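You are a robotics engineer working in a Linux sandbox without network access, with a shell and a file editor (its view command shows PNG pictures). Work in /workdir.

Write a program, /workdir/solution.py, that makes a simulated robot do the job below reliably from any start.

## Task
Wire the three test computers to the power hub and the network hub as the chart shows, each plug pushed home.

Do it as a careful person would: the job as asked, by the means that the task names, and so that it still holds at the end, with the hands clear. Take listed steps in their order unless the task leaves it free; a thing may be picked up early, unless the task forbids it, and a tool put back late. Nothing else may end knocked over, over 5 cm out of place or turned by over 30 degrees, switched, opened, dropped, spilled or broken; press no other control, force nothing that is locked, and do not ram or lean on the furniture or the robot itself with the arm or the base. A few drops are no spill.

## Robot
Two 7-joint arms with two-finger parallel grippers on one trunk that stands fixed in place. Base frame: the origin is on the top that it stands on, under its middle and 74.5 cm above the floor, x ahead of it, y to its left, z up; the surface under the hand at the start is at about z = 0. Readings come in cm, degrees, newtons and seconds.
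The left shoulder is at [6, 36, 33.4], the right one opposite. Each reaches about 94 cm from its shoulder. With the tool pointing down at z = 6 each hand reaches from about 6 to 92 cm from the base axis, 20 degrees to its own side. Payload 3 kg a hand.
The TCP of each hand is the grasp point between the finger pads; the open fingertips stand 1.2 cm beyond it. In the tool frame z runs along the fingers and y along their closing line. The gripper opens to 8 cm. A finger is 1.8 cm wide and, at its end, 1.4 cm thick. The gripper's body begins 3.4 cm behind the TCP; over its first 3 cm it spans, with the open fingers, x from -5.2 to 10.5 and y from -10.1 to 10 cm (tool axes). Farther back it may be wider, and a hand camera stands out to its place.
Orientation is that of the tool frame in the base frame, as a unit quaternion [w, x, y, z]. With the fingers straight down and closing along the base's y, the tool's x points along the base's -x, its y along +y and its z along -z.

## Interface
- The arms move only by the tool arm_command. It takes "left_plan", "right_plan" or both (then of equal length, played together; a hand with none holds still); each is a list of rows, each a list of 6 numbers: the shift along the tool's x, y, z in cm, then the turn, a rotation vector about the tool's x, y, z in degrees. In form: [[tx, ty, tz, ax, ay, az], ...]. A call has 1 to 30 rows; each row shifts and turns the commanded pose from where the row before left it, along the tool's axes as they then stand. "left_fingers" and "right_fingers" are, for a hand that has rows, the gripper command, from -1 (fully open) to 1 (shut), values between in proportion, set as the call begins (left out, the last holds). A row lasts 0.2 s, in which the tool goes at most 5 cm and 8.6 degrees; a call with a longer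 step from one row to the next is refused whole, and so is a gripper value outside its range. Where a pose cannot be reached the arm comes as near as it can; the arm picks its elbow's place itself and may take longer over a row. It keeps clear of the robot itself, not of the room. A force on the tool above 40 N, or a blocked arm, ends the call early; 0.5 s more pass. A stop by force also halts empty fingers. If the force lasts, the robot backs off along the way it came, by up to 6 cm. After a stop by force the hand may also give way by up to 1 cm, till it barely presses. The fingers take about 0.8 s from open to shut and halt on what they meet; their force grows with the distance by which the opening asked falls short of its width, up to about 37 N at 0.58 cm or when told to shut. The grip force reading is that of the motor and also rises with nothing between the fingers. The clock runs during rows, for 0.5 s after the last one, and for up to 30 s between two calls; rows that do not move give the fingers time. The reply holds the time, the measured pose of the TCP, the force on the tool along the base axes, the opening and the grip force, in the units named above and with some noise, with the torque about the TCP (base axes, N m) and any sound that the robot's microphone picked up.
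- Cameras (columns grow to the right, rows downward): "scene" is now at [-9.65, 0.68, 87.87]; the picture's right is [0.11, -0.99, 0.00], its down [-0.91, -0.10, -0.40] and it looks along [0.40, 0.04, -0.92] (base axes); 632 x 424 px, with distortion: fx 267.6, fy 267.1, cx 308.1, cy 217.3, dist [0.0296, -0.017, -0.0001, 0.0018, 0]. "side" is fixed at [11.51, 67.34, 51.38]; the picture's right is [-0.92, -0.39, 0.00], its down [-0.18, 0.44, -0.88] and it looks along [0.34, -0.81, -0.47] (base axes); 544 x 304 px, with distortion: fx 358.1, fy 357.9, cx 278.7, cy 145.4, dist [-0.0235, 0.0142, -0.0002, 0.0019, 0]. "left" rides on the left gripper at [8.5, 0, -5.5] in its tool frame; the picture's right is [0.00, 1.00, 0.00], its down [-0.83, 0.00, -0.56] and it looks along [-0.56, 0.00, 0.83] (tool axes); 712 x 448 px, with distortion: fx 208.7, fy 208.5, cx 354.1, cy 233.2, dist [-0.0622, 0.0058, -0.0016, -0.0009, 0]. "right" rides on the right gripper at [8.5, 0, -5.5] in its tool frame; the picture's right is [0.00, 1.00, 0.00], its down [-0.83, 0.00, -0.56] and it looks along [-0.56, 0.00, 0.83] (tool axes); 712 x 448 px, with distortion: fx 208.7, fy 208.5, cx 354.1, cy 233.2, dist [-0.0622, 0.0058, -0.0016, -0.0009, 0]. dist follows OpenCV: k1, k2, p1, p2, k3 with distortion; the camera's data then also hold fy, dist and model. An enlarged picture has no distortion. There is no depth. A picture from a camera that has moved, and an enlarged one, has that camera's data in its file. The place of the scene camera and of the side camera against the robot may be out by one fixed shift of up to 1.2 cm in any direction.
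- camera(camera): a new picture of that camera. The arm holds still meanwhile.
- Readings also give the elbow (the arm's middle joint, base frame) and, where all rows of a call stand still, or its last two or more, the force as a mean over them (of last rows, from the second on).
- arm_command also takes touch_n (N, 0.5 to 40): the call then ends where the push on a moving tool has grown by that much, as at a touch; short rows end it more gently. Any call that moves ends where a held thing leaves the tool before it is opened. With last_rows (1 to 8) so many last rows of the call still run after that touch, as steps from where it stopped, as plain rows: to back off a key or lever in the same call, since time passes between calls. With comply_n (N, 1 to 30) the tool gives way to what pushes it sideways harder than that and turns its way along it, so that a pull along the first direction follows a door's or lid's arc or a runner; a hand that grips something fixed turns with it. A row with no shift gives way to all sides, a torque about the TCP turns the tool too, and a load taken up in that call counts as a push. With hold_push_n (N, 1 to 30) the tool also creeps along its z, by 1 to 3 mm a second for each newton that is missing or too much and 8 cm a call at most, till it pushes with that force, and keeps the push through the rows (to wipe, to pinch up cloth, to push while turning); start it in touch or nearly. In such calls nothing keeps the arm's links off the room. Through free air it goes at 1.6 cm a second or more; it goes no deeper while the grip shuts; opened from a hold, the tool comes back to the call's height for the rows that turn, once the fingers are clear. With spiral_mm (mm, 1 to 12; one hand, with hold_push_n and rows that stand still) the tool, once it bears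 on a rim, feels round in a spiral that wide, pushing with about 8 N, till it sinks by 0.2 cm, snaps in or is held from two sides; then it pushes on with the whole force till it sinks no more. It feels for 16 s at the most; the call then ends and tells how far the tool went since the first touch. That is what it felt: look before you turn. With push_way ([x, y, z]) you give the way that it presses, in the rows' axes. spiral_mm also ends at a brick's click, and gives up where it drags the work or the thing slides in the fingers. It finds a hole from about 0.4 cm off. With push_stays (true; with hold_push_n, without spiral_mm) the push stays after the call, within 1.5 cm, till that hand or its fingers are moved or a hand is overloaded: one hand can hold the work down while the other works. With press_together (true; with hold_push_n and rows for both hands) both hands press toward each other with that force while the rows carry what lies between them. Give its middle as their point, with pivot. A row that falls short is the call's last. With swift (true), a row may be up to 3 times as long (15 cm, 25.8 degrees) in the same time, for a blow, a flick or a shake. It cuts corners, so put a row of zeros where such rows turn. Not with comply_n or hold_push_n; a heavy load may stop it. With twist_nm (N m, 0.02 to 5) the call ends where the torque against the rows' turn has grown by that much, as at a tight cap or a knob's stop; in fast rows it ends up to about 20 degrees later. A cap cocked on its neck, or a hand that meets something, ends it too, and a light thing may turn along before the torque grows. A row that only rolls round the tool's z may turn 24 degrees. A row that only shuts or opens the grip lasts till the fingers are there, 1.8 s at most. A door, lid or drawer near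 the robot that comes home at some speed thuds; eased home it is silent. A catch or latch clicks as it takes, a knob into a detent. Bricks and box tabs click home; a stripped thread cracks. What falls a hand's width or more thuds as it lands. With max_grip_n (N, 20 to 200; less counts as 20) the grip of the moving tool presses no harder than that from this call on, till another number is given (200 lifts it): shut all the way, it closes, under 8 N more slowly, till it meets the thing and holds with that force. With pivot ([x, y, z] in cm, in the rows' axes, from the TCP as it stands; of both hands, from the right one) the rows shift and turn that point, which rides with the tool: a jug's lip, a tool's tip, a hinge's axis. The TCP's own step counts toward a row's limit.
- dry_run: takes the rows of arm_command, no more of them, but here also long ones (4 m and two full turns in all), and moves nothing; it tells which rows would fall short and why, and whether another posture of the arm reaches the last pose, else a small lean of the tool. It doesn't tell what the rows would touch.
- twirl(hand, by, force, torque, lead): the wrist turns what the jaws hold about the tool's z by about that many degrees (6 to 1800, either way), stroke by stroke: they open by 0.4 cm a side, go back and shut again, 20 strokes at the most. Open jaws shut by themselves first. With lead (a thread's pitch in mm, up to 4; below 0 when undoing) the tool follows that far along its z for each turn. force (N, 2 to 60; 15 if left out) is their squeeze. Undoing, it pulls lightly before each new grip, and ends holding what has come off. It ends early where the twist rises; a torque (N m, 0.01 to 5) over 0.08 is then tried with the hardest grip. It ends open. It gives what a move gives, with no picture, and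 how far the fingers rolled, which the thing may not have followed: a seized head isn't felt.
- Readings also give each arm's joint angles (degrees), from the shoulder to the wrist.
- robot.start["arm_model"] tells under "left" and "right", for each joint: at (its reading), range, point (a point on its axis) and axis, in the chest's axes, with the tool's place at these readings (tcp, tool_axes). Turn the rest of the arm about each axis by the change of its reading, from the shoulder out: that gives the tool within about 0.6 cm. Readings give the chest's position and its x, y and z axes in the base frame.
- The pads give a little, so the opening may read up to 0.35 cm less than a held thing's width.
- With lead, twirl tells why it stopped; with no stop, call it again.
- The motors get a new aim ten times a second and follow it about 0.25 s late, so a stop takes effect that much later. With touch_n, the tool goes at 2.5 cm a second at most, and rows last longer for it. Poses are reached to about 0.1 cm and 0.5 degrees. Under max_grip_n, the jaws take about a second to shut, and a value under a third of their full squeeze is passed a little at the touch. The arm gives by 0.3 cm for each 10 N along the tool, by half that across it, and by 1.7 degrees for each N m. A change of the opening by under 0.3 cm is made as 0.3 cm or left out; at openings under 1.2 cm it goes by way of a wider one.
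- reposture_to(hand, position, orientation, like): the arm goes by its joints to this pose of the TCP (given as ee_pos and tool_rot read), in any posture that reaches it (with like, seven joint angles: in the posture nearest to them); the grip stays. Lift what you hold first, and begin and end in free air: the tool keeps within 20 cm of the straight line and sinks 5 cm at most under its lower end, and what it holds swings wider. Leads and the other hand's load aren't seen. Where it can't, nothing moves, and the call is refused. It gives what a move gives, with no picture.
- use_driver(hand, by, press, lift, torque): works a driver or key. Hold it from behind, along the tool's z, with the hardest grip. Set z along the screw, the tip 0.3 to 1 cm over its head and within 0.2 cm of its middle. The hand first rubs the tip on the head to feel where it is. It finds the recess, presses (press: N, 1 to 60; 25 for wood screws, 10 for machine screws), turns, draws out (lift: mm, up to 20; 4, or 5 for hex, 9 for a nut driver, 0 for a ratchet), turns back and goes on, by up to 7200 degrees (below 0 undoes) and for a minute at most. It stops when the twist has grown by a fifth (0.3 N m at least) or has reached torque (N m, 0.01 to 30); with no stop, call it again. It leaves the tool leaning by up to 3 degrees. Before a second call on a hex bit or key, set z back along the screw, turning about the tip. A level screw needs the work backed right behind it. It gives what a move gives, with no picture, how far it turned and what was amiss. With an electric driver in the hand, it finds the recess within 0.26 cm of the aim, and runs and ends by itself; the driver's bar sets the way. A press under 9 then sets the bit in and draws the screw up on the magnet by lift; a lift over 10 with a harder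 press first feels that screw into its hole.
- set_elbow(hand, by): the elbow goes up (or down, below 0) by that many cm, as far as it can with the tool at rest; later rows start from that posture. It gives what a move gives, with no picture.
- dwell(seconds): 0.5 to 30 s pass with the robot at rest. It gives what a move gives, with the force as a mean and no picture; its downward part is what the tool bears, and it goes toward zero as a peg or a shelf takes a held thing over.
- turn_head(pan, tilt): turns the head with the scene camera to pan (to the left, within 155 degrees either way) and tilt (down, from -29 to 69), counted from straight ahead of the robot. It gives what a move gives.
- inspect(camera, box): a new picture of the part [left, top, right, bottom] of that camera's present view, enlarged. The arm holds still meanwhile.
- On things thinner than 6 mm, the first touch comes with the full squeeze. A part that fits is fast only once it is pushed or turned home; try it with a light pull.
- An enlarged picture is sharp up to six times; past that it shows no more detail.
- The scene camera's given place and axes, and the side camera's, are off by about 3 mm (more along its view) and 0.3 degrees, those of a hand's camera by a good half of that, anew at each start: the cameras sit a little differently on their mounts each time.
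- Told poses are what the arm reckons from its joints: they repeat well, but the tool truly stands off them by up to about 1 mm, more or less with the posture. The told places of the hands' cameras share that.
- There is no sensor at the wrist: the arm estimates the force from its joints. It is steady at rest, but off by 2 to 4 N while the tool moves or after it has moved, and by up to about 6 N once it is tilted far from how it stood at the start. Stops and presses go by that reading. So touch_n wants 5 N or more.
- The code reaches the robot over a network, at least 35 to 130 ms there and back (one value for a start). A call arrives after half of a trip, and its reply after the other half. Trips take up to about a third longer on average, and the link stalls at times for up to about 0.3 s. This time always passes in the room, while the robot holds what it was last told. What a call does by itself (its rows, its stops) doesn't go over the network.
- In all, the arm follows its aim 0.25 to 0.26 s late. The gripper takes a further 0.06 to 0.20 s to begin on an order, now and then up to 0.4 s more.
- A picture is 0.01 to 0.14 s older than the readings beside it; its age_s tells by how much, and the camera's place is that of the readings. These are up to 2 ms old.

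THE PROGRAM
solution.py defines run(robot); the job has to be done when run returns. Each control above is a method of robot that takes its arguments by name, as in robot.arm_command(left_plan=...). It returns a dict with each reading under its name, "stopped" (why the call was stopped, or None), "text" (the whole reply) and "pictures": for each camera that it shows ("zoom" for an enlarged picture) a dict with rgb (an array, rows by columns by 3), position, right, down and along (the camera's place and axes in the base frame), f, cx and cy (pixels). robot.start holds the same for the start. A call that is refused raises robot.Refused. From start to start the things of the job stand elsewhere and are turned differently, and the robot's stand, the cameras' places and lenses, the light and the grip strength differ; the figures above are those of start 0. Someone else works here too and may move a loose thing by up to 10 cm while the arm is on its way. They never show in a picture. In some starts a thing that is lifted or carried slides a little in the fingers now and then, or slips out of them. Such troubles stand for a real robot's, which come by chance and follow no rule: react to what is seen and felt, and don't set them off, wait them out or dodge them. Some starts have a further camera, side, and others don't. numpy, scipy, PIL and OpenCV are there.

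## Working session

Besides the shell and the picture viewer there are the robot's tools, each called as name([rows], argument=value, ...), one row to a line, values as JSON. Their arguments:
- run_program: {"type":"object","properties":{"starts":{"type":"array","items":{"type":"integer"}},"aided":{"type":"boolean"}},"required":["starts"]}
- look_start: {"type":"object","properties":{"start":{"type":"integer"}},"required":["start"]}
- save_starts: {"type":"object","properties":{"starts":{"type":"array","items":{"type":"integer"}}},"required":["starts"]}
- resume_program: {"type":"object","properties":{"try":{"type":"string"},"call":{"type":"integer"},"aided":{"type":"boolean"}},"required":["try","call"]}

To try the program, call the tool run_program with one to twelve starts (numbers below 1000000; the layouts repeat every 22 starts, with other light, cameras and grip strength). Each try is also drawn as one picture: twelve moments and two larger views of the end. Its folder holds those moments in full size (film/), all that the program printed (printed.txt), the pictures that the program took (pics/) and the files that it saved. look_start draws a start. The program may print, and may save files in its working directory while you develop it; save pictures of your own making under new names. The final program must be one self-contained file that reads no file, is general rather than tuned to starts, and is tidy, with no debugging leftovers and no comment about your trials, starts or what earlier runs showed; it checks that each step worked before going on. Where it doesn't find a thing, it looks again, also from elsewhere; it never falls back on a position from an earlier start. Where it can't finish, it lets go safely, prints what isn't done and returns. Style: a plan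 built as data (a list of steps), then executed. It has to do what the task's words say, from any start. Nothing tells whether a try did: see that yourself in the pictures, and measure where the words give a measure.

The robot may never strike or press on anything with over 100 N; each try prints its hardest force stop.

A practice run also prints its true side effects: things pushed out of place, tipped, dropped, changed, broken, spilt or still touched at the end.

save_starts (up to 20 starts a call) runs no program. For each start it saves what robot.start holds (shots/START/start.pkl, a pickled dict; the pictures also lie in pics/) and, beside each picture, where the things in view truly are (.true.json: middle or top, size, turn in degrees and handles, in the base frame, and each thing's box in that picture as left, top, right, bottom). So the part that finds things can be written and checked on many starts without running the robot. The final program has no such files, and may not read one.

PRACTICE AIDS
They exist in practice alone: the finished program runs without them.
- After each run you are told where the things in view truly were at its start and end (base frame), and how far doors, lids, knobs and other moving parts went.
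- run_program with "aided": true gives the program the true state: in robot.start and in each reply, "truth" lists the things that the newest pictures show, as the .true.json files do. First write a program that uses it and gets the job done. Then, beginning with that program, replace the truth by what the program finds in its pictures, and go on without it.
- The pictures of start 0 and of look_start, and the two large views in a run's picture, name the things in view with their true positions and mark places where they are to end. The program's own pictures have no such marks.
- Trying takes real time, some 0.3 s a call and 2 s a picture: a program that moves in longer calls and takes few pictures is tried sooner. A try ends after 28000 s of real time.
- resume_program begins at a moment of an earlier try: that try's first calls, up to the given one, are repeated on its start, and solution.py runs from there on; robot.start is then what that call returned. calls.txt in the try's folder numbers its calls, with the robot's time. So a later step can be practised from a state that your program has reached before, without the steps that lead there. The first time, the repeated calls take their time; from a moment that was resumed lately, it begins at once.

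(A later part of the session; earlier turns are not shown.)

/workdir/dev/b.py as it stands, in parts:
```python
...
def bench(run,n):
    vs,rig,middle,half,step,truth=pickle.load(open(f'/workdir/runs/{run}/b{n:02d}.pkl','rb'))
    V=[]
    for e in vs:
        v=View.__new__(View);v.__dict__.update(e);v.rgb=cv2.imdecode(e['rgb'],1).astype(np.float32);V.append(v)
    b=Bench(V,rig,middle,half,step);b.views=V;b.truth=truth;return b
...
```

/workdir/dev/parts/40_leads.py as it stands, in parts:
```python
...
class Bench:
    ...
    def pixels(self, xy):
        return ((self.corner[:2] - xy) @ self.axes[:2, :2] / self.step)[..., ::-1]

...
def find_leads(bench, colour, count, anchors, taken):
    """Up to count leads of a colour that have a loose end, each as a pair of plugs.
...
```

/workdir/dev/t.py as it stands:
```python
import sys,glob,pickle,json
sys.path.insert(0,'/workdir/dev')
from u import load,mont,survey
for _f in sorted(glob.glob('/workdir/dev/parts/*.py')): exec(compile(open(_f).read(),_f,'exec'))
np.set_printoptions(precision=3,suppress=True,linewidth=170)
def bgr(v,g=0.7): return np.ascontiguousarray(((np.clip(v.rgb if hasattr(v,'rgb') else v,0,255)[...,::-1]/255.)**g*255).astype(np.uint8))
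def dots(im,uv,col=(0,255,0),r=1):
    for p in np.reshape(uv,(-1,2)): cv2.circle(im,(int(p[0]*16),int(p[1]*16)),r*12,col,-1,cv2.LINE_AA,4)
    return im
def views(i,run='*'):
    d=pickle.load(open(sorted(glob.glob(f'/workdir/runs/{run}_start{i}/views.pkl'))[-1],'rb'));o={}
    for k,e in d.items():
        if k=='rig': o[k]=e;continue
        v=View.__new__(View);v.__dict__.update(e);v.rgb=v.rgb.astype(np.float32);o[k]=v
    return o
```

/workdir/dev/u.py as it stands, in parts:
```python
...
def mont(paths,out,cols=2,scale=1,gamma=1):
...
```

```bash
cd /workdir/dev; cat parts/40_leads.py parts/70_hand.py
```

```text
# ------------------------------------------------------------------ the leads on the bench

Shape = namedtuple("Shape", "width height tip widest")
SHAPES = {"flat": Shape(1.55, 0.9, 0.9, 1.64), "round": Shape(1.08, 1.08, 0.92, 1.38), "patch": Shape(1.4, 1.2, 1.3, 1.48)}
BODY, RELIEF, CABLE, CABLE_LENGTH = 2.6, 1.0, 0.39, 32.0
TAIL, FLAT_FROM = BODY / 2 + RELIEF, 1.25


def grown(image, pixels):
    size = 2 * int(round(pixels)) + 1
    return cv2.dilate(image, cv2.getStructuringElement(cv2.MORPH_ELLIPSE, (size, size)))


def lead_maps(shade, fringe):
    """How much of each pixel is a lead of each colour, from its colour as a share of the bare bench's.

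    A shadow keeps the bench's tint, while black plastic lacks its blue.
    """
    red, green, blue = np.moveaxis(shade, -1, 0)
    warmth = (red - blue) / np.clip(shade.mean(-1), 0.6, 1.0)
    warm = smoothstep(warmth, 0.55, 1.2) * smoothstep(blue, 1.2, 1.0)
    golden = smoothstep((green - blue) / np.maximum(red - blue, 0.1), 0.3, 0.5)
    dark = smoothstep(3 * (red - blue) + 1 - blue, 0.45, 0.85) * smoothstep(blue, 0.95, 0.8)
    return {"red": warm * (1 - golden), "yellow": warm * golden, "blue": smoothstep(-warmth, 0.2, 0.5),
            "black": dark * (1 - grown(warm, fringe))}


class Bench:
    """The bench from above, from pictures taken at one place.

    maps tells where each colour of lead lies; likely is half filled in where a lead may be hidden.
    """

    HEIGHT = 0.5

    def __init__(self, views, rig, middle, half, step=0.1):
        self.eye, self.rig, self.step = views[0].eye, rig, step
        self.axes = turn(rig[3])
        self.corner = at_height(middle, self.HEIGHT) + self.axes @ [half[0], half[1], 0.0]
        shape = tuple(int(2 * side / step) for side in half)
        self.rgb, self.seen = np.zeros((*shape, 3), np.float32), np.zeros(shape, bool)
        local = in_rig(rig, self.places(*np.mgrid[:shape[0], :shape[1]]))
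        open_bench = (local[..., 0] < -1.0) | (np.abs(local[..., 1]) > RIG_HALF + 4)
        for view in views:
            rgb, seen = flatten(view, self.corner, -self.axes[:, 0], -self.axes[:, 1], shape, step)
            seen &= open_bench
            fresh = seen & ~self.seen
            self.rgb[fresh] = (rgb / self.bare_colour(rgb, seen))[fresh]
            self.seen |= seen
        self.rgb[~self.seen] = 1.0
        self.maps = lead_maps(cv2.GaussianBlur(self.rgb, (0, 0), 0.06 / step), 0.2 / step)
        self.likely = {colour: np.maximum(share, 0.5 * np.maximum(grown(self.others(colour), 0.2 / step), ~self.seen))
                       for colour, share in self.maps.items()}

    def plugs(self):
        return [plug for colour in self.maps for plug in find_plugs(self, colour, 10)]

    def others(self, colour):
        return np.clip(sum(share for name, share in self.maps.items() if name != colour), 0, 1)

    def bare_colour(self, rgb, seen):
        """The colour that the bare bench would have at each pixel."""
        tint = np.log(rgb[..., 2] + 4) - np.log(rgb[..., 0] + 4)
        bare = seen & (np.abs(tint - np.median(tint[seen])) < 0.12)
        colour = np.median(rgb[bare], 0)
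        for width, darkest in ((5.0, 0.5), (2.0, 0.8)):
            weight = (bare & (rgb[..., 1] > darkest * colour[..., 1])).astype(np.float32)
            sums = np.dstack([rgb * weight[..., None] + 1e-3 * colour, weight + 1e-3]).astype(np.float32)
            for _ in range(2):
                sums = cv2.blur(sums, (int(2.4 * width / self.step),) * 2)
            colour = sums[..., :3] / sums[..., 3:]
        return colour

    def places(self, rows, columns):
        return self.corner - self.step * (rows[..., None] * self.axes[:, 0] + columns[..., None] * self.axes[:, 1])

    def pixels(self, xy):
        return ((self.corner[:2] - xy) @ self.axes[:2, :2] / self.step)[..., ::-1]

    def at(self, image, xy):
        return sample(image, self.pixels(xy))

    def stroke(self, line, width):
        """A map that is 1 along a line and 0 elsewhere."""
        corners = np.round(self.pixels(line)).astype(np.int32)
        return cv2.polylines(np.zeros(self.seen.shape, np.float32), [corners], False, 1.0, round(width / self.step))

    def apparent(self, point):
        """Where on the map a point above the bench shows."""
        return (self.eye + (point - self.eye) * (self.eye[2] - self.HEIGHT) / (self.eye[2] - point[2]))[:2]


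class Plug:
    """A plug as it lies: the middle of its body, its heading, and its cable from the relief on."""

    def __init__(self, colour, xy, yaw, score=1.0, width=0.0, socket=None):
        self.colour, self.xy, self.yaw, self.score, self.width, self.socket = colour, xy, yaw, score, width, socket
        self.kind = socket.kind if socket else "patch" if colour != "black" else "flat" if width > FLAT_FROM else "round"
        self.cable = np.zeros((0, 2))
        self.partner = None

    @property
    def tail(self):
        return self.xy - TAIL * heading(self.yaw)[:2]


def patch_of(xs, ys):
    return np.array([(x, y) for x in xs for y in ys], float)


def spun(points, yaws):
    """Points given along and across a heading, turned to each of several headings."""
    cos, sin = np.cos(np.radians(yaws))[..., None], np.sin(np.radians(yaws))[..., None]
    return np.stack([cos * points[:, 0] - sin * points[:, 1], sin * points[:, 0] + cos * points[:, 1]], -1)


def plug_match(bench, colour, xy, yaws):
    """How well a plug fits at each place and heading: a body and a cable, with bare bench round them."""
    own, likely = bench.maps[colour], bench.likely[colour]
    round_it = np.maximum(own, np.float32(0.4) * ~bench.seen)
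    body = patch_of(np.linspace(-1.15, 1.15, 7), np.linspace(-0.4, 0.4, 3))
    zones = [(likely, body, 1.0), (own, body, 0.3),
             (likely, patch_of(np.linspace(-3.3, -1.5, 6), [0.0]), 0.45),
             (own, patch_of([-1.75, -2.1, -2.5], [-0.75, -0.55, 0.55, 0.75]), -0.45),
             (own, patch_of(np.linspace(-1.0, 1.0, 4), [-1.25, -0.95, 0.95, 1.25]), -0.35),
             (round_it, patch_of([2.7, 3.1, 3.5], np.linspace(-0.6, 0.6, 5)), -0.6),
             (own, patch_of([1.6, 2.0], [-0.5, 0.5]), -0.1)]
    return sum(weight * bench.at(image, xy[:, None, None] + spun(zone, yaws)).mean(-1)
               for image, zone, weight in zones) - 0.75


def plug_width(bench, colour, xy, yaw):
    """The width of a plug's body, less what its sides add in a slanting view."""
    grid = patch_of(np.linspace(-0.9, 0.9, 7), np.arange(-1.3, 1.31, 0.05))
    filled = np.percentile(bench.at(bench.likely[colour], xy + spun(grid, np.array(yaw))).reshape(7, -1), 30, axis=0)
    runs, _ = ndimage.label(filled > 0.55)
    slant = abs((xy - bench.eye[:2]) @ heading(yaw + 90)[:2]) / bench.eye[2]
    return 0.05 * (runs == max(runs[len(runs) // 2], 1)).sum() - 0.55 * slant


def find_plugs(bench, colour, most):
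    """Likely plugs of a colour, best first."""
    thick = cv2.blur(bench.maps[colour], (int(0.8 / bench.step),) * 2)
    stride = int(round(0.2 / bench.step))
    rows, columns = np.nonzero(thick[::stride, ::stride] > 0.68)
    if not len(rows):
        return []
    keep = np.argsort(-thick[rows * stride, columns * stride], kind="stable")[:6000]
    xy, yaws = bench.places(rows[keep] * stride, columns[keep] * stride)[:, :2], np.arange(-180.0, 180.0, 7.5)
    match = plug_match(bench, colour, xy, yaws)
    plugs = []
    while len(plugs) < most and match.max() > 0.3:
        spot, way = np.unravel_index(np.argmax(match), match.shape)
        near, turns = xy[spot] + patch_of(*[np.linspace(-0.3, 0.3, 9)] * 2), yaws[way] + np.linspace(-9, 9, 9)
        fine = plug_match(bench, colour, near, turns)
        weight = np.exp((fine - fine.max()) / 0.015)
        place, yaw = weight.sum(1) @ near / weight.sum(), float(wrap(weight.sum(0) @ turns / weight.sum()))
        plugs.append(Plug(colour, place, yaw, float(fine.max()), plug_width(bench, colour, place, yaw)))
        along, across = ((xy - place) @ turn(yaw)[:2, :2]).T
        match[(np.abs(along) < 2.2) & (np.abs(across) < 0.8)] = -1
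    return plugs


def follow_cable(bench, ridge, plug, length, goals=()):
    """Follows the cable from a plug, keeping many smooth courses alive.

    Returns the likeliest course, and for each of the goals that one arrives at, (cost, course).
    """
    stride, bends = 0.5, np.arange(-24.0, 24.1, 3.0)
    starts = patch_of(np.linspace(-0.2, 0.2, 5), np.arange(-12.0, 12.1, 3.0))
    courses = (plug.tail + starts[:, :1] * heading(plug.yaw + 90)[:2])[:, None]
    way, bend, cost = plug.yaw + 180 + starts[:, 1], np.zeros(len(starts)), 0.002 * starts[:, 1] ** 2
    arrivals = {}
    for step in range(1, int(length / stride) + 1):
        ways = way[:, None] + bends
        ends = courses[:, -1:] + spun(np.array([[stride, 0.0]]), ways)[..., 0, :]
        costs = (cost[:, None] + 1 - bench.at(ridge, ends)
                 + 0.1 * (bends / 15) ** 2 + 0.06 * ((bends - bend[:, None]) / 6) ** 2).ravel()
        ways, ends = ways.ravel(), ends.reshape(-1, 2)
        order = np.argsort(costs)
        cells = (np.column_stack([ends / 0.12, wrap(ways) / 5]).round() @ [1e7, 1e3, 1.0])[order]
        order = order[np.sort(np.unique(cells, return_index=True)[1])]
        blocks = (ends[order] // 1.5) @ [1e3, 1.0]
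        grouped = np.argsort(blocks, kind="stable")
        rank = np.arange(len(order)) - np.searchsorted(blocks[grouped], blocks[grouped])
        order = order[np.sort(grouped[rank < 50])][:600]
        courses = np.concatenate([courses[order // len(bends)], ends[order, None]], 1)
        way, bend, cost = ways[order], bends[order % len(bends)], costs[order]
        for goal in goals if step * stride > CABLE_LENGTH - 7 else ():
            total = (cost / step * CABLE_LENGTH / stride + ((step * stride - CABLE_LENGTH) / 1.5) ** 2
                     + ((courses[:, -1] - goal.tail) ** 2).sum(1) / 0.5 ** 2 + (wrap(way - goal.yaw) / 20) ** 2)
            if total.min() < arrivals.get(goal, (np.inf,))[0]:
                arrivals[goal] = (float(total.min()), courses[np.argmin(total)])
    return courses[0], arrivals


def ridge_of(bench, colour):
    """A map that is 1 along the middle of the cables of a colour; the black ones show thinner."""
    lying = 1.15 * bench.likely[colour] + 0.5 * (colour == "black") * bench.maps[colour]
    return np.clip(cv2.GaussianBlur(lying, (0, 0), 0.12 / bench.step), 0, 1)


def seated_plug(bench, socket, colour):
    """The plug in a socket, as it shows on a map."""
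    tail = bench.apparent(on_rig(bench.rig, [-BODY - RELIEF, socket.y, 0.0]))
    return Plug(colour, tail + TAIL * heading(bench.rig[3])[:2], bench.rig[3], socket=socket)


def pair_worth(a, b, cost):
    """How strongly two plugs belong to one lead: by their looks, the cable between them and its folded shape."""
    worth = sum(20 * (min(plug.score, 0.9) - 0.45) - 12 * max(0.8 - plug.width, 0) * (not plug.socket)
                for plug in (a, b)) - 0.5 * min(cost, 22)
    apart = np.linalg.norm(a.xy - b.xy) * (not b.socket)
    if a.colour == "black":
        unlike = (a.width - FLAT_FROM) * (-1 if b.kind == "flat" else 1) + 0.2 if b.socket else abs(a.width - b.width)
        worth -= 5 * smoothstep(unlike, 0.25, 0.0) + 0.4 * np.clip(apart - 5.5, 0, 5)
    return worth - max(apart - 22, 0)


def find_leads(bench, colour, count, anchors, taken):
    """Up to count leads of a colour that have a loose end, each as a pair of plugs.

    anchors are the sockets that hold one end of such a lead, taken are all sockets that hold a plug.
    """
    seated = [seated_plug(bench, socket, colour) for socket in taken]
    plugs = [plug for plug in find_plugs(bench, colour, 2 * count + 4)
             if plug.score > 0.45 and depth_of(bench.rig, plug.xy) < 30
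             and all(np.linalg.norm(plug.xy - other.xy) > 1.5 for other in seated)]
    plugs += [plug for plug in seated if plug.socket in anchors]
    ridge, links = ridge_of(bench, colour), {}
    for plug in plugs:
        plug.cable, arrivals = follow_cable(bench, ridge, plug, CABLE_LENGTH + 3, [p for p in plugs if p is not plug])
        for other, (cost, course) in arrivals.items():
            if cost < links.get((plug, other), (np.inf,))[0]:
                links[plug, other], links[other, plug] = (cost, course), (cost, course[::-1])
    pairs = {(a, b): pair_worth(a, b, links.get((a, b), (np.inf,))[0])
             for a, b in itertools.combinations(plugs, 2) if not a.socket}
    pairs = {pair: worth for pair, worth in pairs.items() if worth > 0}
    choices = [leads for size in range(count + 1) for leads in itertools.combinations(pairs, size)
               if len({plug for pair in leads for plug in pair}) == 2 * size
               and sum(not b.socket for _, b in leads) <= count - len(anchors)]
    leads = max(choices, key=lambda leads: sum(pairs[pair] for pair in leads))
    for a, b in leads:
        a.partner, b.partner = b, a
        if links.get((a, b), (np.inf,))[0] < 22:
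            a.cable, b.cable = links[a, b][1], links[b, a][1]
    return list(leads)


def refine_plug(bench, plug):
    """A plug found again on a closer map, or None if it no longer lies there."""
    near, turns = plug.xy + patch_of(*[np.linspace(-0.9, 0.9, 19)] * 2), plug.yaw + np.linspace(-20, 20, 17)
    match = plug_match(bench, plug.colour, near, turns)
    if match.max() < 0.35:
        return None
    weight = np.exp((match - match.max()) / 0.02)
    xy, yaw = weight.sum(1) @ near / weight.sum(), float(wrap(weight.sum(0) @ turns / weight.sum()))
    close = Plug(plug.colour, xy, yaw, float(match.max()), plug_width(bench, plug.colour, xy, yaw))
    ridge = ridge_of(bench, plug.colour) * (0.6 + 0.4 * bench.stroke(plug.cable + xy - plug.xy, 1.8))
    close.cable, close.partner = follow_cable(bench, ridge, close, 14.0)[0], plug.partner
    return close


def still_there(bench, plug, behind):
    """Whether a fresh map has the lead where the fingers are about to take it."""
    at = int(round(2 * (behind - TAIL)))
    body = plug.xy + np.outer(np.linspace(-3, 1, 9), heading(plug.yaw)[:2])
    line = plug.cable[max(at - 3, 0):at + 4] if at > 0 else body
    return bench.at(grown(bench.maps[plug.colour], 0.3 / bench.step), line).mean() > 0.6


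# ------------------------------------------------------------------ the hands

STILL = [0.0] * 6


class Hand:
    """One hand: keeps the pose it was last told, moves it along straight lines and takes its pictures.

    rig is where the rig stands by this hand's own reckoning, shift how far its camera sits from its told place.
    """

    def __init__(self, robot, name, sounds):
        self.robot, self.name, self.arm = robot, name, Arm(robot.start, name)
        self.lens = robot.start["pictures"][name]
        self.rig, self.shift, self.sounds = None, np.zeros(3), sounds
        self.aim = Pose(None, 0.0, 0.0)
        self.read(robot.start)
        self.take_measured()

    def read(self, reply):
        w, x, y, z = reply[f"{self.name}_tool_rot"]
        self.tcp = np.array(reply[f"{self.name}_ee_pos"], float)
        self.axes = Rotation.from_quat([x, y, z, w]).as_matrix()
        self.opening = float(reply[f"{self.name}_grip_width"])
        self.joints = np.array(reply[f"{self.name}_joint angles"], float)
        self.stopped = reply.get("stopped")
        self.listen(reply)

    def listen(self, reply):
        self.sounds += [sound for sound in str(reply.get("heard")).split(", ") if sound in ("snap", "pop")]

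    def take_measured(self):
        """Takes the measured pose for the one last told."""
        yaw, roll, pitch = Rotation.from_matrix(self.axes @ TOOL_DOWN).as_euler("ZXY", degrees=True)
        self.aim, self.aim_axes = Pose(self.tcp, self.aim.yaw + wrap(yaw - self.aim.yaw), -pitch, roll), self.axes

    def command(self, rows, opening=None, **options):
        if opening is not None:
            options[f"{self.name}_fingers"] = float(np.clip(1 - opening / 4, -1, 1))
        self.read(self.robot.arm_command(**{f"{self.name}_plan": rows}, **options))

    def rows_to(self, points):
        rows, place, axes = [], self.aim.place, self.aim_axes
        for point in points:
            spin = Rotation.from_matrix(axes.T @ point.axes).as_rotvec(degrees=True)
            spin *= min(1.0, 8.4 / (np.linalg.norm(spin) + 1e-9))
            rows.append([float(v) for v in (*(axes.T @ (point.place - place)), *spin)])
            place, axes = point.place, axes @ Rotation.from_rotvec(spin, degrees=True).as_matrix()
        return rows, axes

    def move(self, *poses, stride=4.0, rest=0, opening=None, loaded=False, **options):
        """Goes through poses in straight lines and tells whether it got to the last.

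        A loaded hand gives way, so its measured pose says nothing about the one it was told.
        """
        points = steps_between([self.aim, *poses], stride, 6.5)
        for first in range(0, len(points), 27):
            part, start = points[first:first + 27], self.aim
            rows, axes = self.rows_to(part)
            self.command(rows + [STILL] * (rest if part[-1] is points[-1] else 0), opening, **options)
            self.aim, self.aim_axes = part[-1], axes
            if self.stopped:
                self.take_measured()
                if "on the row's line" in self.stopped and np.allclose(start[1:], part[-1][1:]) and len(poses) == 1:
                    way = unit(part[-1].place - start.place)
                    self.aim, self.aim_axes = start.moved(((self.tcp - start.place) @ way) * way), axes
                return False
        off = np.linalg.norm(self.tcp - self.aim.place)
        skew = np.degrees(Rotation.from_matrix(self.axes.T @ self.aim_axes).magnitude())
        if not loaded and (off > (0.09 if rest else 0.4) or skew > (0.7 if rest else 2.0)):
            self.take_measured()
        return loaded or (off < 0.8 and skew < 4.0)

    def shift_by(self, offset, **options):
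        return self.move(self.aim.moved(offset), **options)

    def rise_to(self, z, **options):
        return self.aim.place[2] >= z or self.move(self.aim.at(z), **options)

    def swing_to(self, pose):
        """Goes by the joints to a pose in free air, with the elbow over the line from the shoulder to the hand."""
        x, y, z, w = map(float, Rotation.from_matrix(pose.axes).as_quat())
        try:
            self.read(self.robot.reposture_to(hand=self.name, position=pose.place.tolist(), orientation=[w, x, y, z],
                                              like=list(map(float, self.arm.upright(pose, self.joints)))))
        except self.robot.Refused:
            return self.move(pose)
        self.aim = pose
        self.take_measured()
        return not self.stopped

    def park(self):
        """Goes up out of the other arm's way."""
        self.swing_to(Pose(self.arm.shoulder + [40.0, 0.0, 40.0], 0.0, 30.0))

    @property
    def gripped(self):
        """The width of what the shut fingers hold, which is a little more than their opening since the pads give."""
        return self.opening + 0.07

    def set_fingers(self, opening):
        self.command([STILL] * 4, opening)

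    def look(self, point, zoom):
        """A picture of the hand's camera, enlarged round a point."""
        right, down, along = CAMERA_AXES @ self.axes.T
        whole = View({**self.lens, "position": self.tcp + self.axes @ CAMERA_PLACE,
                      "right": right, "down": down, "along": along}, self.shift)
        half = whole.size / zoom / 2
        middle = np.clip(whole.project(point), half, whole.size - half)
        box = [int(round(v)) for v in (*(middle - half), *(middle + half))]
        reply = self.robot.inspect(camera=self.name, box=box)
        self.listen(reply)
        return View(reply["pictures"]["zoom"], self.shift)


def camera_pose(eye, yaw, pitch):
    """The hand's pose that puts its camera at a place."""
    pose = Pose(eye, yaw, pitch)
    return pose.moved(-pose.axes @ CAMERA_PLACE)
```

```bash
cd /workdir/dev; cat parts/10_geom.py; cat harness.py b.py q.py f.py build.sh exp8.py
```

```text
"""Wires the three test computers to the power hub and the network hub as the chart shows.

Lengths are in cm, angles in degrees and forces in N, in the base frame unless said otherwise.
"""
import functools
import itertools
from collections import Counter, namedtuple

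import cv2
import numpy as np
from scipy import ndimage
from scipy.spatial.transform import Rotation

UP = np.array([0.0, 0.0, 1.0])
TOOL_DOWN = np.diag([-1.0, 1.0, -1.0])
CAMERA_PLACE = np.array([8.5, 0.0, -5.5])
CAMERA_AXES = np.array([[0.0, 1.0, 0.0], [-0.8266, 0.0, -0.5628], [-0.5628, 0.0, 0.8266]])


# ------------------------------------------------------------------ geometry

def turn(yaw=0.0, pitch=0.0, roll=0.0):
    """Axes (forward, left, up) of a thing headed at yaw, nose up by pitch, its left side raised by roll."""
    (cy, cp, cr), (sy, sp, sr) = np.cos(np.radians([yaw, pitch, roll])), np.sin(np.radians([yaw, pitch, roll]))
    return (np.array([[cy, -sy, 0], [sy, cy, 0], [0, 0, 1]]) @ np.array([[1, 0, 0], [0, cr, -sr], [0, sr, cr]])
            @ np.array([[cp, 0, -sp], [0, 1, 0], [sp, 0, cp]]))


class Pose(namedtuple("Pose", "place yaw pitch roll", defaults=[0.0])):
    """A tool that points down with its camera behind; pitch swings the fingers forward, roll to the left."""

    @property
    def axes(self):
        return turn(*self[1:]) @ TOOL_DOWN

    def moved(self, offset):
        return self._replace(place=self.place + offset)

    def at(self, z):
        return self._replace(place=at_height(self.place, z))

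    def toward(self, other, share):
        return Pose(*(a + (b - a) * share for a, b in zip(self, other)))


def heading(yaw):
    return np.array([np.cos(np.radians(yaw)), np.sin(np.radians(yaw)), 0.0])


def yaw_of(vector):
    return float(np.degrees(np.arctan2(vector[1], vector[0])))


def wrap(angle):
    return (angle + 180.0) % 360.0 - 180.0


def unit(vectors):
    return vectors / (np.linalg.norm(vectors, axis=-1, keepdims=True) + 1e-12)


def at_height(point, z):
    return np.array([point[0], point[1], z])


def smoothstep(value, low, high):
    return np.clip((value - low) / (high - low), 0.0, 1.0)


# ------------------------------------------------------------------ pictures

def sample(image, uv):
    """Values of an image at an array of pixel positions."""
    flat = np.asarray(uv, np.float32).reshape(-1, 2)
    padded = np.zeros((-(-len(flat) // 1024) * 1024, 2), np.float32)
    padded[:len(flat)] = flat
    values = cv2.remap(image, padded.reshape(-1, 1024, 2), None, cv2.INTER_LINEAR,
                       borderMode=cv2.BORDER_REPLICATE)
    values = values.reshape(len(padded), *image.shape[2:])[:len(flat)]
    return values.reshape(*np.shape(uv)[:-1], *image.shape[2:])


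class View:
    """A picture with the place and the lens of its camera; of a hand camera, also with the tool's pose."""

    def __init__(self, picture, shift=(0.0, 0.0, 0.0)):
        self.rgb = np.asarray(picture["rgb"], np.float32)
        self.axes = np.array([picture["right"], picture["down"], picture["along"]], float)
        self.tool = self.axes.T @ CAMERA_AXES
        self.tcp = np.asarray(picture["position"], float) - self.tool @ CAMERA_PLACE
        self.eye = np.asarray(picture["position"], float) + self.tool @ shift
        self.focal = np.array([picture["f"], picture.get("fy", picture["f"])], float)
        self.centre = np.array([picture["cx"], picture["cy"]], float)
        self.dist = np.asarray(picture.get("dist", np.zeros(5)), float)
        self.size = np.array(self.rgb.shape[1::-1])

    def project(self, points):
        local = (np.asarray(points, float) - self.eye) @ self.axes.T
        xy = local[..., :2] / np.maximum(local[..., 2:], 1e-3)
        if self.dist.any():
            k1, k2, p1, p2, k3 = self.dist
            x, y = xy[..., 0], xy[..., 1]
            r2 = np.minimum(x * x + y * y, 9.0)
            radial = 1 + r2 * (k1 + r2 * (k2 + r2 * k3))
            xy = np.stack([x * radial + 2 * p1 * x * y + p2 * (r2 + 2 * x * x),
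                           y * radial + p1 * (r2 + 2 * y * y) + 2 * p2 * x * y], -1)
        return xy * self.focal + self.centre

    def rays(self, uv):
        """Directions of the pixels of an enlarged picture, which has no distortion."""
        xy = (np.asarray(uv, float) - self.centre) / self.focal
        return unit(xy @ self.axes[:2] + self.axes[2])

    def holds(self, uv, margin=0):
        return ((uv >= margin) & (uv <= self.size - 1 - margin)).all(-1)

    def pixels_per_cm(self, point):
        return self.focal[0] / ((np.asarray(point) - self.eye) @ self.axes[2])

    def grey(self, blur=0.8):
        return cv2.GaussianBlur(self.rgb.mean(-1), (0, 0), blur)


def find_steps(image, uv, normals, reach):
    """Where along each normal the image rises most steeply: (offset in pixels, steepness)."""
    steps = np.arange(-np.ceil(reach) - 1, np.ceil(reach) + 1.25, 0.5)
    tangents = normals[:, ::-1] * [1, -1]
    lines = uv[:, None] + steps[:, None] * normals[:, None]
    profile = sum(sample(image, lines + k * tangents[:, None]) for k in (-1.5, 0.0, 1.5)) / 3
    slope = profile[:, 2:] - profile[:, :-2]
    nearness = 1 - 0.4 * (steps[2:-2] / (reach + 1)) ** 2
    best = 1 + np.argmax(slope[:, 1:-1] * nearness, 1)
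    before, peak, after = (slope[np.arange(len(uv)), best + k] for k in (-1, 0, 1))
    fine = np.clip(0.5 * (before - after) / np.minimum(before - 2 * peak + after, -1e-6), -1, 1)
    return steps[1:-1][best] + 0.5 * fine, peak


Edges = namedtuple("Edges", "view image points normals")


def fit_edges(outline, place, start, spread, reaches, least):
    """Moves a model until its edges lie on those of the pictures.

    outline(params) lists Edges: points in the model's own frame, and picture normals along which
    the image rises there. place(params, points) puts such points into the base frame. spread is
    how far each parameter may be from start, reaches are the search widths (cm) round by round,
    and least is the faintest step that counts. Returns the parameters and the share of the edge
    points that were found where the model has them.
    """
    params, share = np.array(start, float), 0.0
    for reach in reaches:
        found, total = [], 0
        for view, image, points, normals in outline(params):
            placed = place(params, points)
            uv = view.project(placed)
            inside = view.holds(uv, 3)
            if not inside.any():
                continue
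            scale = view.pixels_per_cm(placed.mean(0))
            offset, steep = find_steps(image, uv[inside], normals[inside], max(reach * scale, 2.0))
            keep = steep > least
            normals = normals[inside][keep]
            found.append((view, points[inside][keep], normals, uv[inside][keep] + offset[keep, None] * normals, scale))
            total += inside.sum()
        if sum(len(item[1]) for item in found) < 8:
            return params, 0.0

        def misses(values):
            return np.concatenate([((view.project(place(values, points)) - goal) * normals).sum(1) / scale
                                   for view, points, normals, goal, scale in found])

        tolerance = max(reach / 4, 0.012)
        for _ in range(5):
            miss = misses(params)
            nudges = np.diag(np.asarray(spread) * 1e-3)
            slope = np.stack([(misses(params + nudge) - miss) / 1e-3 for nudge in nudges], 1)
            weight = 1 / (1 + (miss / tolerance) ** 2) ** 2 / (3 * tolerance) ** 2
            step = np.linalg.solve(slope.T @ (slope * weight[:, None]) + np.eye(len(params)),
                                   -slope.T @ (weight * miss) - (params - start) / spread)
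            params = params + step * spread
        share = float((np.abs(misses(params)) < 0.03).sum() / total)
    return params, share


def segment(a, b, count):
    """Points spread along a line, with its direction at each."""
    a, b = np.asarray(a, float), np.asarray(b, float)
    return a + np.linspace(0, 1, count)[:, None] * (b - a), np.tile(unit(b - a), (count, 1))


def picture_normals(view, points, tangents, toward):
    """Picture normals of edges in space, each pointing to the side where `toward` leads."""
    uv = view.project(points)
    normals = unit(view.project(points + 0.01 * tangents) - uv)[:, ::-1] * [1, -1]
    return normals * np.sign(((view.project(points + 0.01 * toward) - uv) * normals).sum(1))[:, None]



# ---- development harness
import pickle,time as _time
_LOG=open('log.txt','w');_N=[0];_S={'t':0,'truth':None,'n':0,'h':'right','q':{}}
def _f(x):
    if isinstance(x,Plug): return '<%s %s %s y%.0f s%.2f w%.2f%s>'%(x.colour,x.kind,np.round(x.xy,1),x.yaw,x.score,x.width,' @'+x.socket.name if x.socket else '')
    if isinstance(x,Grasp): p=grasp_pose(x);return 'G(%s y%.0f p%.0f r%.0f o%.1f b%.1f%s%s c%.1f)'%(np.round(p.place,1),*p[1:],x.opening,x.hold.behind,' back' if x.backward else '',' direct' if x.direct else '',x.cost)+(' in'+str(np.round((x.entry.place-p.place)[:2],1)) if x.entry else '')+(' leave' if x.leave else '')
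    if isinstance(x,Pose): return 'P(%s y%.0f p%.0f r%.0f)'%(np.round(x.place,1),*x[1:])
    if isinstance(x,Socket): return x.name
    if isinstance(x,Hand): return x.name
    if isinstance(x,End): return 'E(%s %s t%.1f %s)'%(_f(x.plug),x.socket.name,x.trouble,_f(x.hooked))
    if isinstance(x,Wire): return x.sockets[0].name+'-'+x.sockets[1].name
    if isinstance(x,Bench): return 'B%02d'%x.n
    if isinstance(x,(tuple,list)): return '('+' '.join(map(_f,x))+')'
    if isinstance(x,np.ndarray): return np.array2string(np.round(x,2),suppress_small=True)
    if isinstance(x,float): return '%.2f'%x
    return str(x)
def log(*a): print(*map(_f,a),file=_LOG,flush=True)
class Spy:
    def __init__(s,r): s.r=r;s.start=r.start;s.Refused=r.Refused;s.n=0
    def __getattr__(s,n):
        def f(**k):
            o=getattr(s.r,n)(**k);s.n+=1;_S['n']=s.n
            h=_S['h']='left' if 'left_plan' in k or 'left' in (k.get('hand'),k.get('camera')) else 'right'
            if 'truth' in o: _S['truth']=o['truth']
            if h+'_wrist_force' not in o: return o
            _S['force']=o[h+'_wrist_force'];_S['torque']=o[h+'_ft_torque'];_S['t']=o['t'];p=np.array(o[h+'_ee_pos'])
            st=o.get('stopped')
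            if st and not (o.get('heard')=='snap' and 'as was asked' in st): log('      stop#%d'%s.n,st.split('): ')[-1][:60].replace('the force on the tool changed by as much as was asked; the c','touch'),p)
            if 'spiral_mm' in k: log('      spiral#%d'%s.n,p)
            if o.get('heard'): log('      heard#%d'%s.n,o['heard'],p)
            if o['right_elbow'][1]<-44: log('      elbow',o['right_elbow'])
            return o
        return f
def _wrap(owner,name,args=lambda a:(),after=lambda a,r:(r,)):
    fn=getattr(owner,name) if owner else globals()[name]
    def g(*a,**k):
        r=fn(*a,**k);log('  #%d'%_S['n'],name,*args(a),'->',*after(a,r));return r
    setattr(owner,name,g) if owner else globals().__setitem__(name,g)
_bi=Bench.__init__
def _keep(views): return [{**v.__dict__,'rgb':cv2.imencode('.png',v.rgb.astype(np.uint8))[1]} for v in views]
def _init(s,views,rig,middle,half,step=0.1):
    _bi(s,views,rig,middle,half,step);_N[0]+=1;s.n=_N[0]
    pickle.dump((_keep(views),rig,middle,half,step,_S['truth']),open('b%02d.pkl'%s.n,'wb'))
Bench.__init__=_init
_wrap(Job,'calibrate',lambda a:a[1:],lambda a,r:(r,a[1].rig,a[1].shift))
_wrap(Job,'plan_wiring')
_ce=Job.choose_end
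def _ce2(s,*a):
    r=_ce(s,*a);log('  #%d'%_S['n'],*(('chosen',r[1],r[2],r[0].socket,s.hand) if r else ('choose_end -> None',)))
    if r and _S['truth']:
        T=[t for t in _S['truth'] if 'plug' in t['name'] and np.linalg.norm(np.array(t['centre'][:2])-r[1].xy)<1.2]
        if T: log('      truth',{k:v for k,v in T[0].items() if k not in('name','box','corners')})
    return r
Job.choose_end=_ce2
_mv=Hand.move
def _mv2(s,*poses,**k):
    q=s.arm.follow(s.joints,[s.aim,*poses])[-1];r=_mv(s,*poses,**k)
    e=np.linalg.norm(s.arm.frames(q)[2][3]-s.arm.frames(s.joints)[2][3])
    if not s.stopped and (e>3 or not r): log('      jump#%d'%_S['n'],r,e,np.round(q),np.round(s.joints),poses[-1])
    return r
Hand.move=_mv2
_sh=sits_home
def sits_home(view,rig,socket):
    r=_sh(view,rig,socket);_N[0]+=1;log('      seat',_N[0],socket,r)
    pickle.dump((_keep([view]),rig,socket.name),open('s%02d.pkl'%_N[0],'wb'));return r
_mg=measure_grip
def measure_grip(views,kind,planned):
    r=_mg(views,kind,planned);_N[0]+=1
    pickle.dump((_keep(views),kind,planned,r),open('g%02d.pkl'%_N[0],'wb'))
    log('      grip' if r is planned else '      regrip',_N[0],planned,None if r is None else r-planned);return r
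_pu=Job.pick_up
def _pu2(s,*a):
    k=len(s.seated);_S['idle']=_S.get('idle',0)+1 if k<=_S.get('best',-1) else 0;_S['best']=max(k,_S.get('best',-1))
    if _S['idle']>5 or _S['t']>800: log('ABORT');raise SystemExit
    return _pu(s,*a)
Job.pick_up=_pu2
_wrap(Job,'tip_over',lambda a:a[1:])
_wrap(Job,'press_home',lambda a:a[1:])
_wrap(Job,'check_seats',lambda a:a[1:],lambda a,r:(len(a[0].seated),))
_wrap(Job,'loose_leads',lambda a:a[1:])
_wrap(Job,'look_closely')
_wrap(Job,'loose_ends')
_wrap(None,'choose_grasp',lambda a:(a[0],'L' if a[1].arm.side>0 else 'R'))
_wrap(None,'still_there',lambda a:a[:1])
_sf=Hand.set_fingers
def _sf2(s,o):
    _sf(s,o)
    if o==0: _S['w']=_S.get('w',[])+[s.gripped]
Hand.set_fingers=_sf2
_wrap(Job,'pick_up',after=lambda a,r:(r,_S.pop('w',[]),a[0].hand.tcp[2]-grasp_pose(a[2]).place[2]))
_sq=Job.square_up
def _sq2(s,*a):
    r=_sq(s,*a)
    if 'w' in _S: log('      squared',_S.pop('w'),r.roll)
    return r
Job.square_up=_sq2
_wrap(None,'choose_draw',lambda a:(a[0],'L' if a[1].arm.side>0 else 'R',a[2],a[3]))
_wrap(None,'choose_swing',lambda a:(a[0],'L' if a[1].arm.side>0 else 'R',a[2]),lambda a,r:(r,r and r.leave))
_wrap(Job,'put_down',lambda a:a[1:],lambda a,r:())
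_wrap(Job,'push_in',lambda a:a[1:2])
_wrap(Job,'connect',lambda a:a[1:2],lambda a,r:(r,'t=%.0f cpu=%.0f'%(_S['t'],_time.process_time()),'\n'))
_run=run
def run(robot):
    try: _run(Spy(robot))
    except SystemExit: print('aborted')
import sys;sys.path.insert(0,'/workdir/dev')
from v1 import *
def bench(run,n):
    vs,rig,middle,half,step,truth=pickle.load(open(f'/workdir/runs/{run}/b{n:02d}.pkl','rb'))
    V=[]
    for e in vs:
        v=View.__new__(View);v.__dict__.update(e);v.rgb=cv2.imdecode(e['rgb'],1).astype(np.float32);V.append(v)
    b=Bench(V,rig,middle,half,step);b.views=V;b.truth=truth;return b
def tag(im,s):
    cv2.putText(im,str(s),(5,18),0,0.6,(0,255,255),2);return im
if __name__=='__main__':
    run=sys.argv[1];ims=[]
    for a in sys.argv[2:]:
        n=int(a.rstrip('m'));b=bench(run,n)
        if a.endswith('m'): ims.append(tag(show(b),a))
        else:
            for v in b.views: ims.append(tag(cv2.rotate(bgr(v),cv2.ROTATE_180),a))
    mont(ims,'/workdir/tmp/a.png',2)
import sys,re;sys.path.insert(0,'/workdir/dev')
from b import *
# montage of the surveys of a run: q.py run first count [every]
run=sys.argv[1];first=int(sys.argv[2]);count=int(sys.argv[3])
L=open(f'/workdir/runs/{run}/log.txt').read().split('\n')
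S=[];cur=None
for l in L:
    m=re.search(r'#(\d+) loose_leads B(\d+)',l)
    if m and (not S or S[-1][0]!=int(m[2])): S.append([int(m[2]),'#'+m[1],None])
    m=re.search(r'chosen <(\w+) \w+ \[\s*([-\d.]+)\s+([-\d.]+)\s*\] y(\S+).*G\(.* b(\S+)',l)
    if m and S: S[-1][2]=(float(m[2]),float(m[3]));S[-1][1]+=' b'+m[5]
    for k,t in (('pick_up -> False',' miss'),('put_down',' put'),('pop',' POP')):
        if k in l and S and 'seats' not in l: S[-1][1]+=t
    m=re.search('push_in (.*) -> (\w)',l)
    if m: S[-1][1]+=' '+m[1].replace('NETWORK','N').replace('POWER','P')+('' if m[2]=='T' else ' FAIL')
ims=[]
for n,t,xy in S[first:first+count]:
    b=bench(run,n);rgb=b.rgb.copy()
    im=np.clip(rgb*np.array([95,125,150]),0,255).astype(np.uint8)[...,::-1].copy();im[~b.seen]=30
    if xy: cv2.circle(im,tuple(b.pixels(np.array(xy)).astype(int)),26,(0,255,0),1,cv2.LINE_AA)
    im=cv2.resize(im[25:335,90:770],None,fx=.68,fy=.68,interpolation=cv2.INTER_AREA)
    cv2.putText(im,f'B{n} {t}',(4,im.shape[0]-6),0,0.45,(255,255,255),1,cv2.LINE_AA);ims.append(im)
mont(ims,'/workdir/tmp/a.png',3);print(len(S))
import sys,re,time;sys.path.insert(0,'/workdir/dev')
from b import *
class FR:
    def __init__(s,i): s.start=pickle.load(open(f'/workdir/shots/{i%22}/start.pkl','rb'))
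def job_for(run,rig,seated=()):
    j=Job(FR(int(run.split('start')[1])));j.seated={SOCKETS[n]:c for n,c in seated}
    S=SOCKETS;j.wires=[Wire(c,(S[a],S[b])) for c,a,b in (('black','POWER 1','red 5 V'),('black','POWER 2','yellow 5 V'),('black','POWER 3','blue 5 V'),('red','red NET','NETWORK 1'),('yellow','yellow NET','NETWORK 2'),('blue','blue NET','NETWORK 3'))]
    for h in j.hands:
        h.rig=rig;p=j.lookout(h);q=h.arm.follow(h.joints,[h.aim,p,p,p])[-1]
        q=np.array(h.arm.upright(p,q));q=h.arm.follow(q,[p]*8)[-1];h.joints=q;h.aim=p
    j.hand=j.hands[1];return j
def G(x):
    if not x: return None
    p=grasp_pose(x);return 'G(%s y%.0f p%.0f r%.0f o%.1f b%.1f%s%s c%.1f)'%(np.round(p.place,1),*p[1:],x.opening,x.hold.behind,' back' if x.backward else '',' direct' if x.direct else '',x.cost)+(' in' if x.entry else '')+(' leave' if x.leave else '')
#!/bin/bash
cd /workdir; if [ "$1" = final ]; then cat dev/parts/*.py > solution.py; else cat dev/parts/*.py dev/harness.py $@ > solution.py; fi; python -m py_compile solution.py && wc -l solution.py
def run(robot):
    job=Job(Spy(robot))
    rig=spot_rig(View(robot.start["pictures"]["scene"]))
    for h in job.hands: h.rig=rig
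    job.hands[0].park()
    job.use(job.hands[1]);job.hand.move(job.hand.aim,rest=1)
    job.survey()
    V=[job.hand.look(at_height(on_rig(rig,[-17.0,y,0]),0),5.0) for y in (15,-10)]
    pickle.dump(_keep(V),open('zoom.pkl','wb'))
```

```bash
cd /workdir/dev; cat v1.py; cat > /workdir/tmp/t3.py <<'E'
import sys;sys.path.insert(0,'/workdir/dev')
from b import *
import glob
def rn(l): return glob.glob(f'/workdir/runs/02[23]_start{66+l}')[0].split('/')[-1]
ims=[]
for l in map(int,sys.argv[1:]):
    b=bench(rn(l),1);rgb=b.rgb.copy()
    im=np.clip(rgb*np.array([95,125,150]),0,255).astype(np.uint8)[...,::-1].copy();im[~b.seen]=30
    out=[]
    for c,n in (('black',3),('blue',1),('red',1),('yellow',1)):
        L=find_leads(b,c,n,[],{})
        out.append(len(L))
        for a,p in L:
            for q in (a,p):
                cv2.circle(im,tuple(b.pixels(q.xy).astype(int)),3,(0,255,0) if q.kind!='flat' else (255,0,255),-1)
            cv2.line(im,tuple(b.pixels(a.xy).astype(int)),tuple(b.pixels(p.xy).astype(int)),(255,255,255),1,cv2.LINE_AA)
    print(l,out)
    im=im[20:400,60:780]
    cv2.putText(im,f'L{l}',(4,im.shape[0]-6),0,0.6,(255,255,255),1,cv2.LINE_AA);ims.append(im)
mont(ims,'/workdir/tmp/a.png',2)
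E
cd /workdir; python tmp/t3.py 0 1 2 3 4 5 6 7
```

```text
import sys,time;sys.path.insert(0,'dev')
from t import *
def show(b,plugs=(),paths=()):
    im=np.zeros((*b.seen.shape,3),np.float32)+40*b.seen[...,None]
    for c,col in (('black',(200,200,200)),('red',(0,0,215)),('yellow',(0,200,200)),('blue',(215,80,0))): im+=b.maps[c][...,None]*np.array(col)
    im=np.clip(im,0,255).astype(np.uint8)
    for p in paths: cv2.polylines(im,[(b.pixels(p)*16).astype(np.int32)],False,tuple(int(x) for x in np.random.randint(0,160,3)),1,cv2.LINE_AA,4)
    for p in plugs:
        a,c=b.pixels(p.xy),b.pixels(p.xy+2.4*heading(p.yaw)[:2])
        cv2.arrowedLine(im,tuple(a.astype(int)),tuple(c.astype(int)),(0,255,0),1,cv2.LINE_AA)
        cv2.putText(im,'%.2f/%.1f'%(p.score,p.width),tuple((c+[-25,-4]).astype(int)),0,0.35,(255,0,255),1)
    return im
if __name__=='__main__':
    ims=[]
    for i in (1,3,5,9,12):
        o=views(i);rig=o['rig'];t=time.time()
        b=Bench([o['over19'],o['over-19']],rig,on_rig(rig,[-16,0,0]),(19,40));t1=time.time()
        P=[p for c in ('black',)+COLOURS for p in find_plugs(b,c,10 if c=='black' else 4)];t2=time.time()
        B=[p for p in P if p.colour=='black'];r=ridge_of(b,'black');paths=[]
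        for p in B[:6]:
            _,arr=follow_cable(b,r,p,35,[q for q in B if q is not p])
            best=sorted(arr.items(),key=lambda e:e[1][0])[:2];paths.append(best[0][1][1])
            print(i,B.index(p),p.xy,[(B.index(g),round(c,1),len(pp)/2) for g,(c,pp) in best])
        print(round(t1-t,1),round(t2-t1,1),round(time.time()-t2,1))
        ims.append(show(b,P,paths))
    mont(ims,'tmp/a.png',2)
0 [3, 1, 1, 1]
1 [3, 1, 1, 1]
2 [3, 1, 1, 1]
3 [3, 1, 1, 1]
4 [3, 1, 1, 1]
5 [3, 1, 1, 1]
6 [3, 1, 1, 1]
7 [3, 1, 1, 1]
```

View /workdir/tmp/a.png

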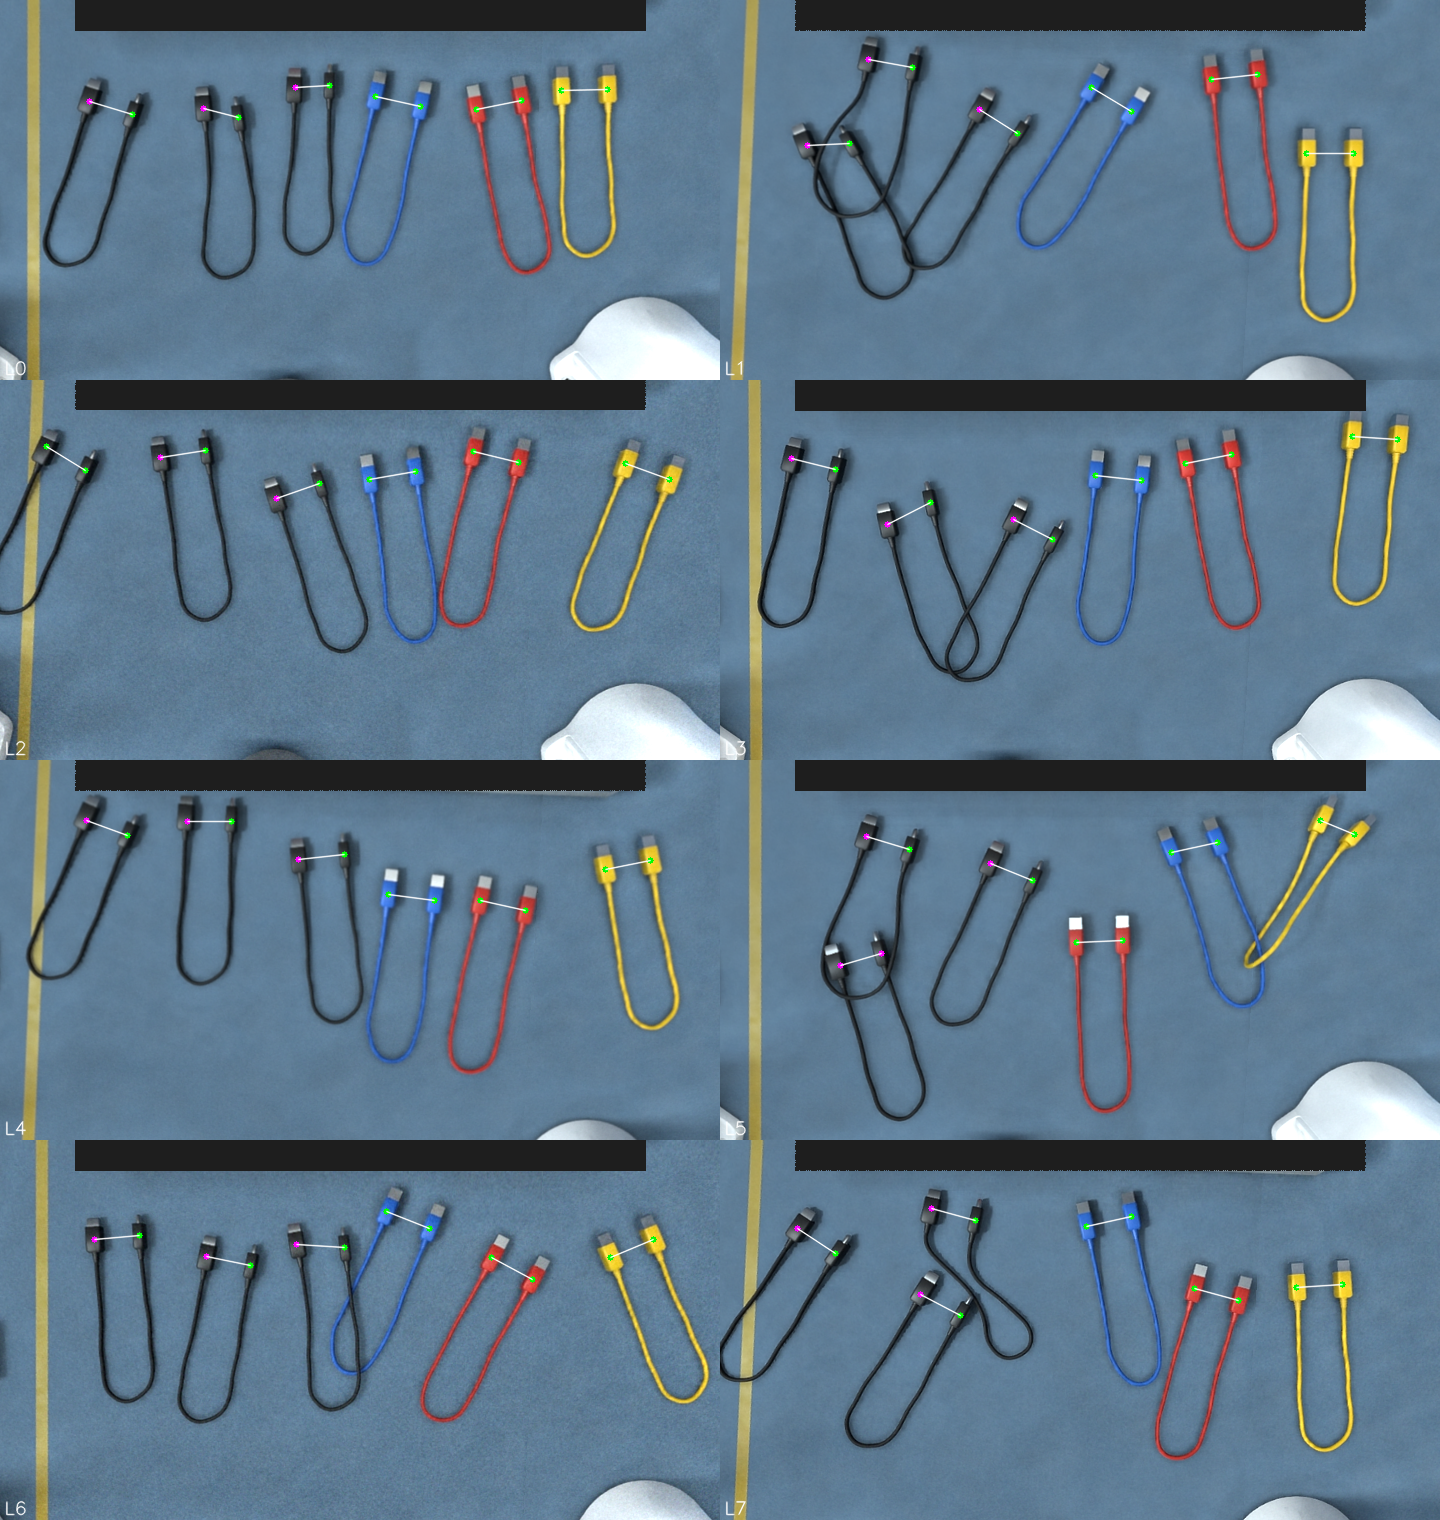

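```bash
cd /workdir; python tmp/t3.py 8 9 10 11 12 13 14 15; cp tmp/a.png tmp/a1.png;  python tmp/t3.py 16 17 18 19 20 21; cp tmp/a.png tmp/a2.png
```

```text
8 [2, 1, 1, 1]
9 [3, 1, 1, 1]
10 [3, 1, 1, 1]
11 [3, 1, 1, 1]
12 [3, 1, 1, 1]
13 [3, 1, 1, 1]
14 [3, 1, 1, 1]
15 [2, 1, 1, 1]
16 [3, 1, 1, 1]
17 [3, 1, 1, 1]
18 [3, 1, 1, 1]
19 [3, 1, 1, 1]
20 [3, 1, 1, 1]
21 [3, 1, 1, 1]
```

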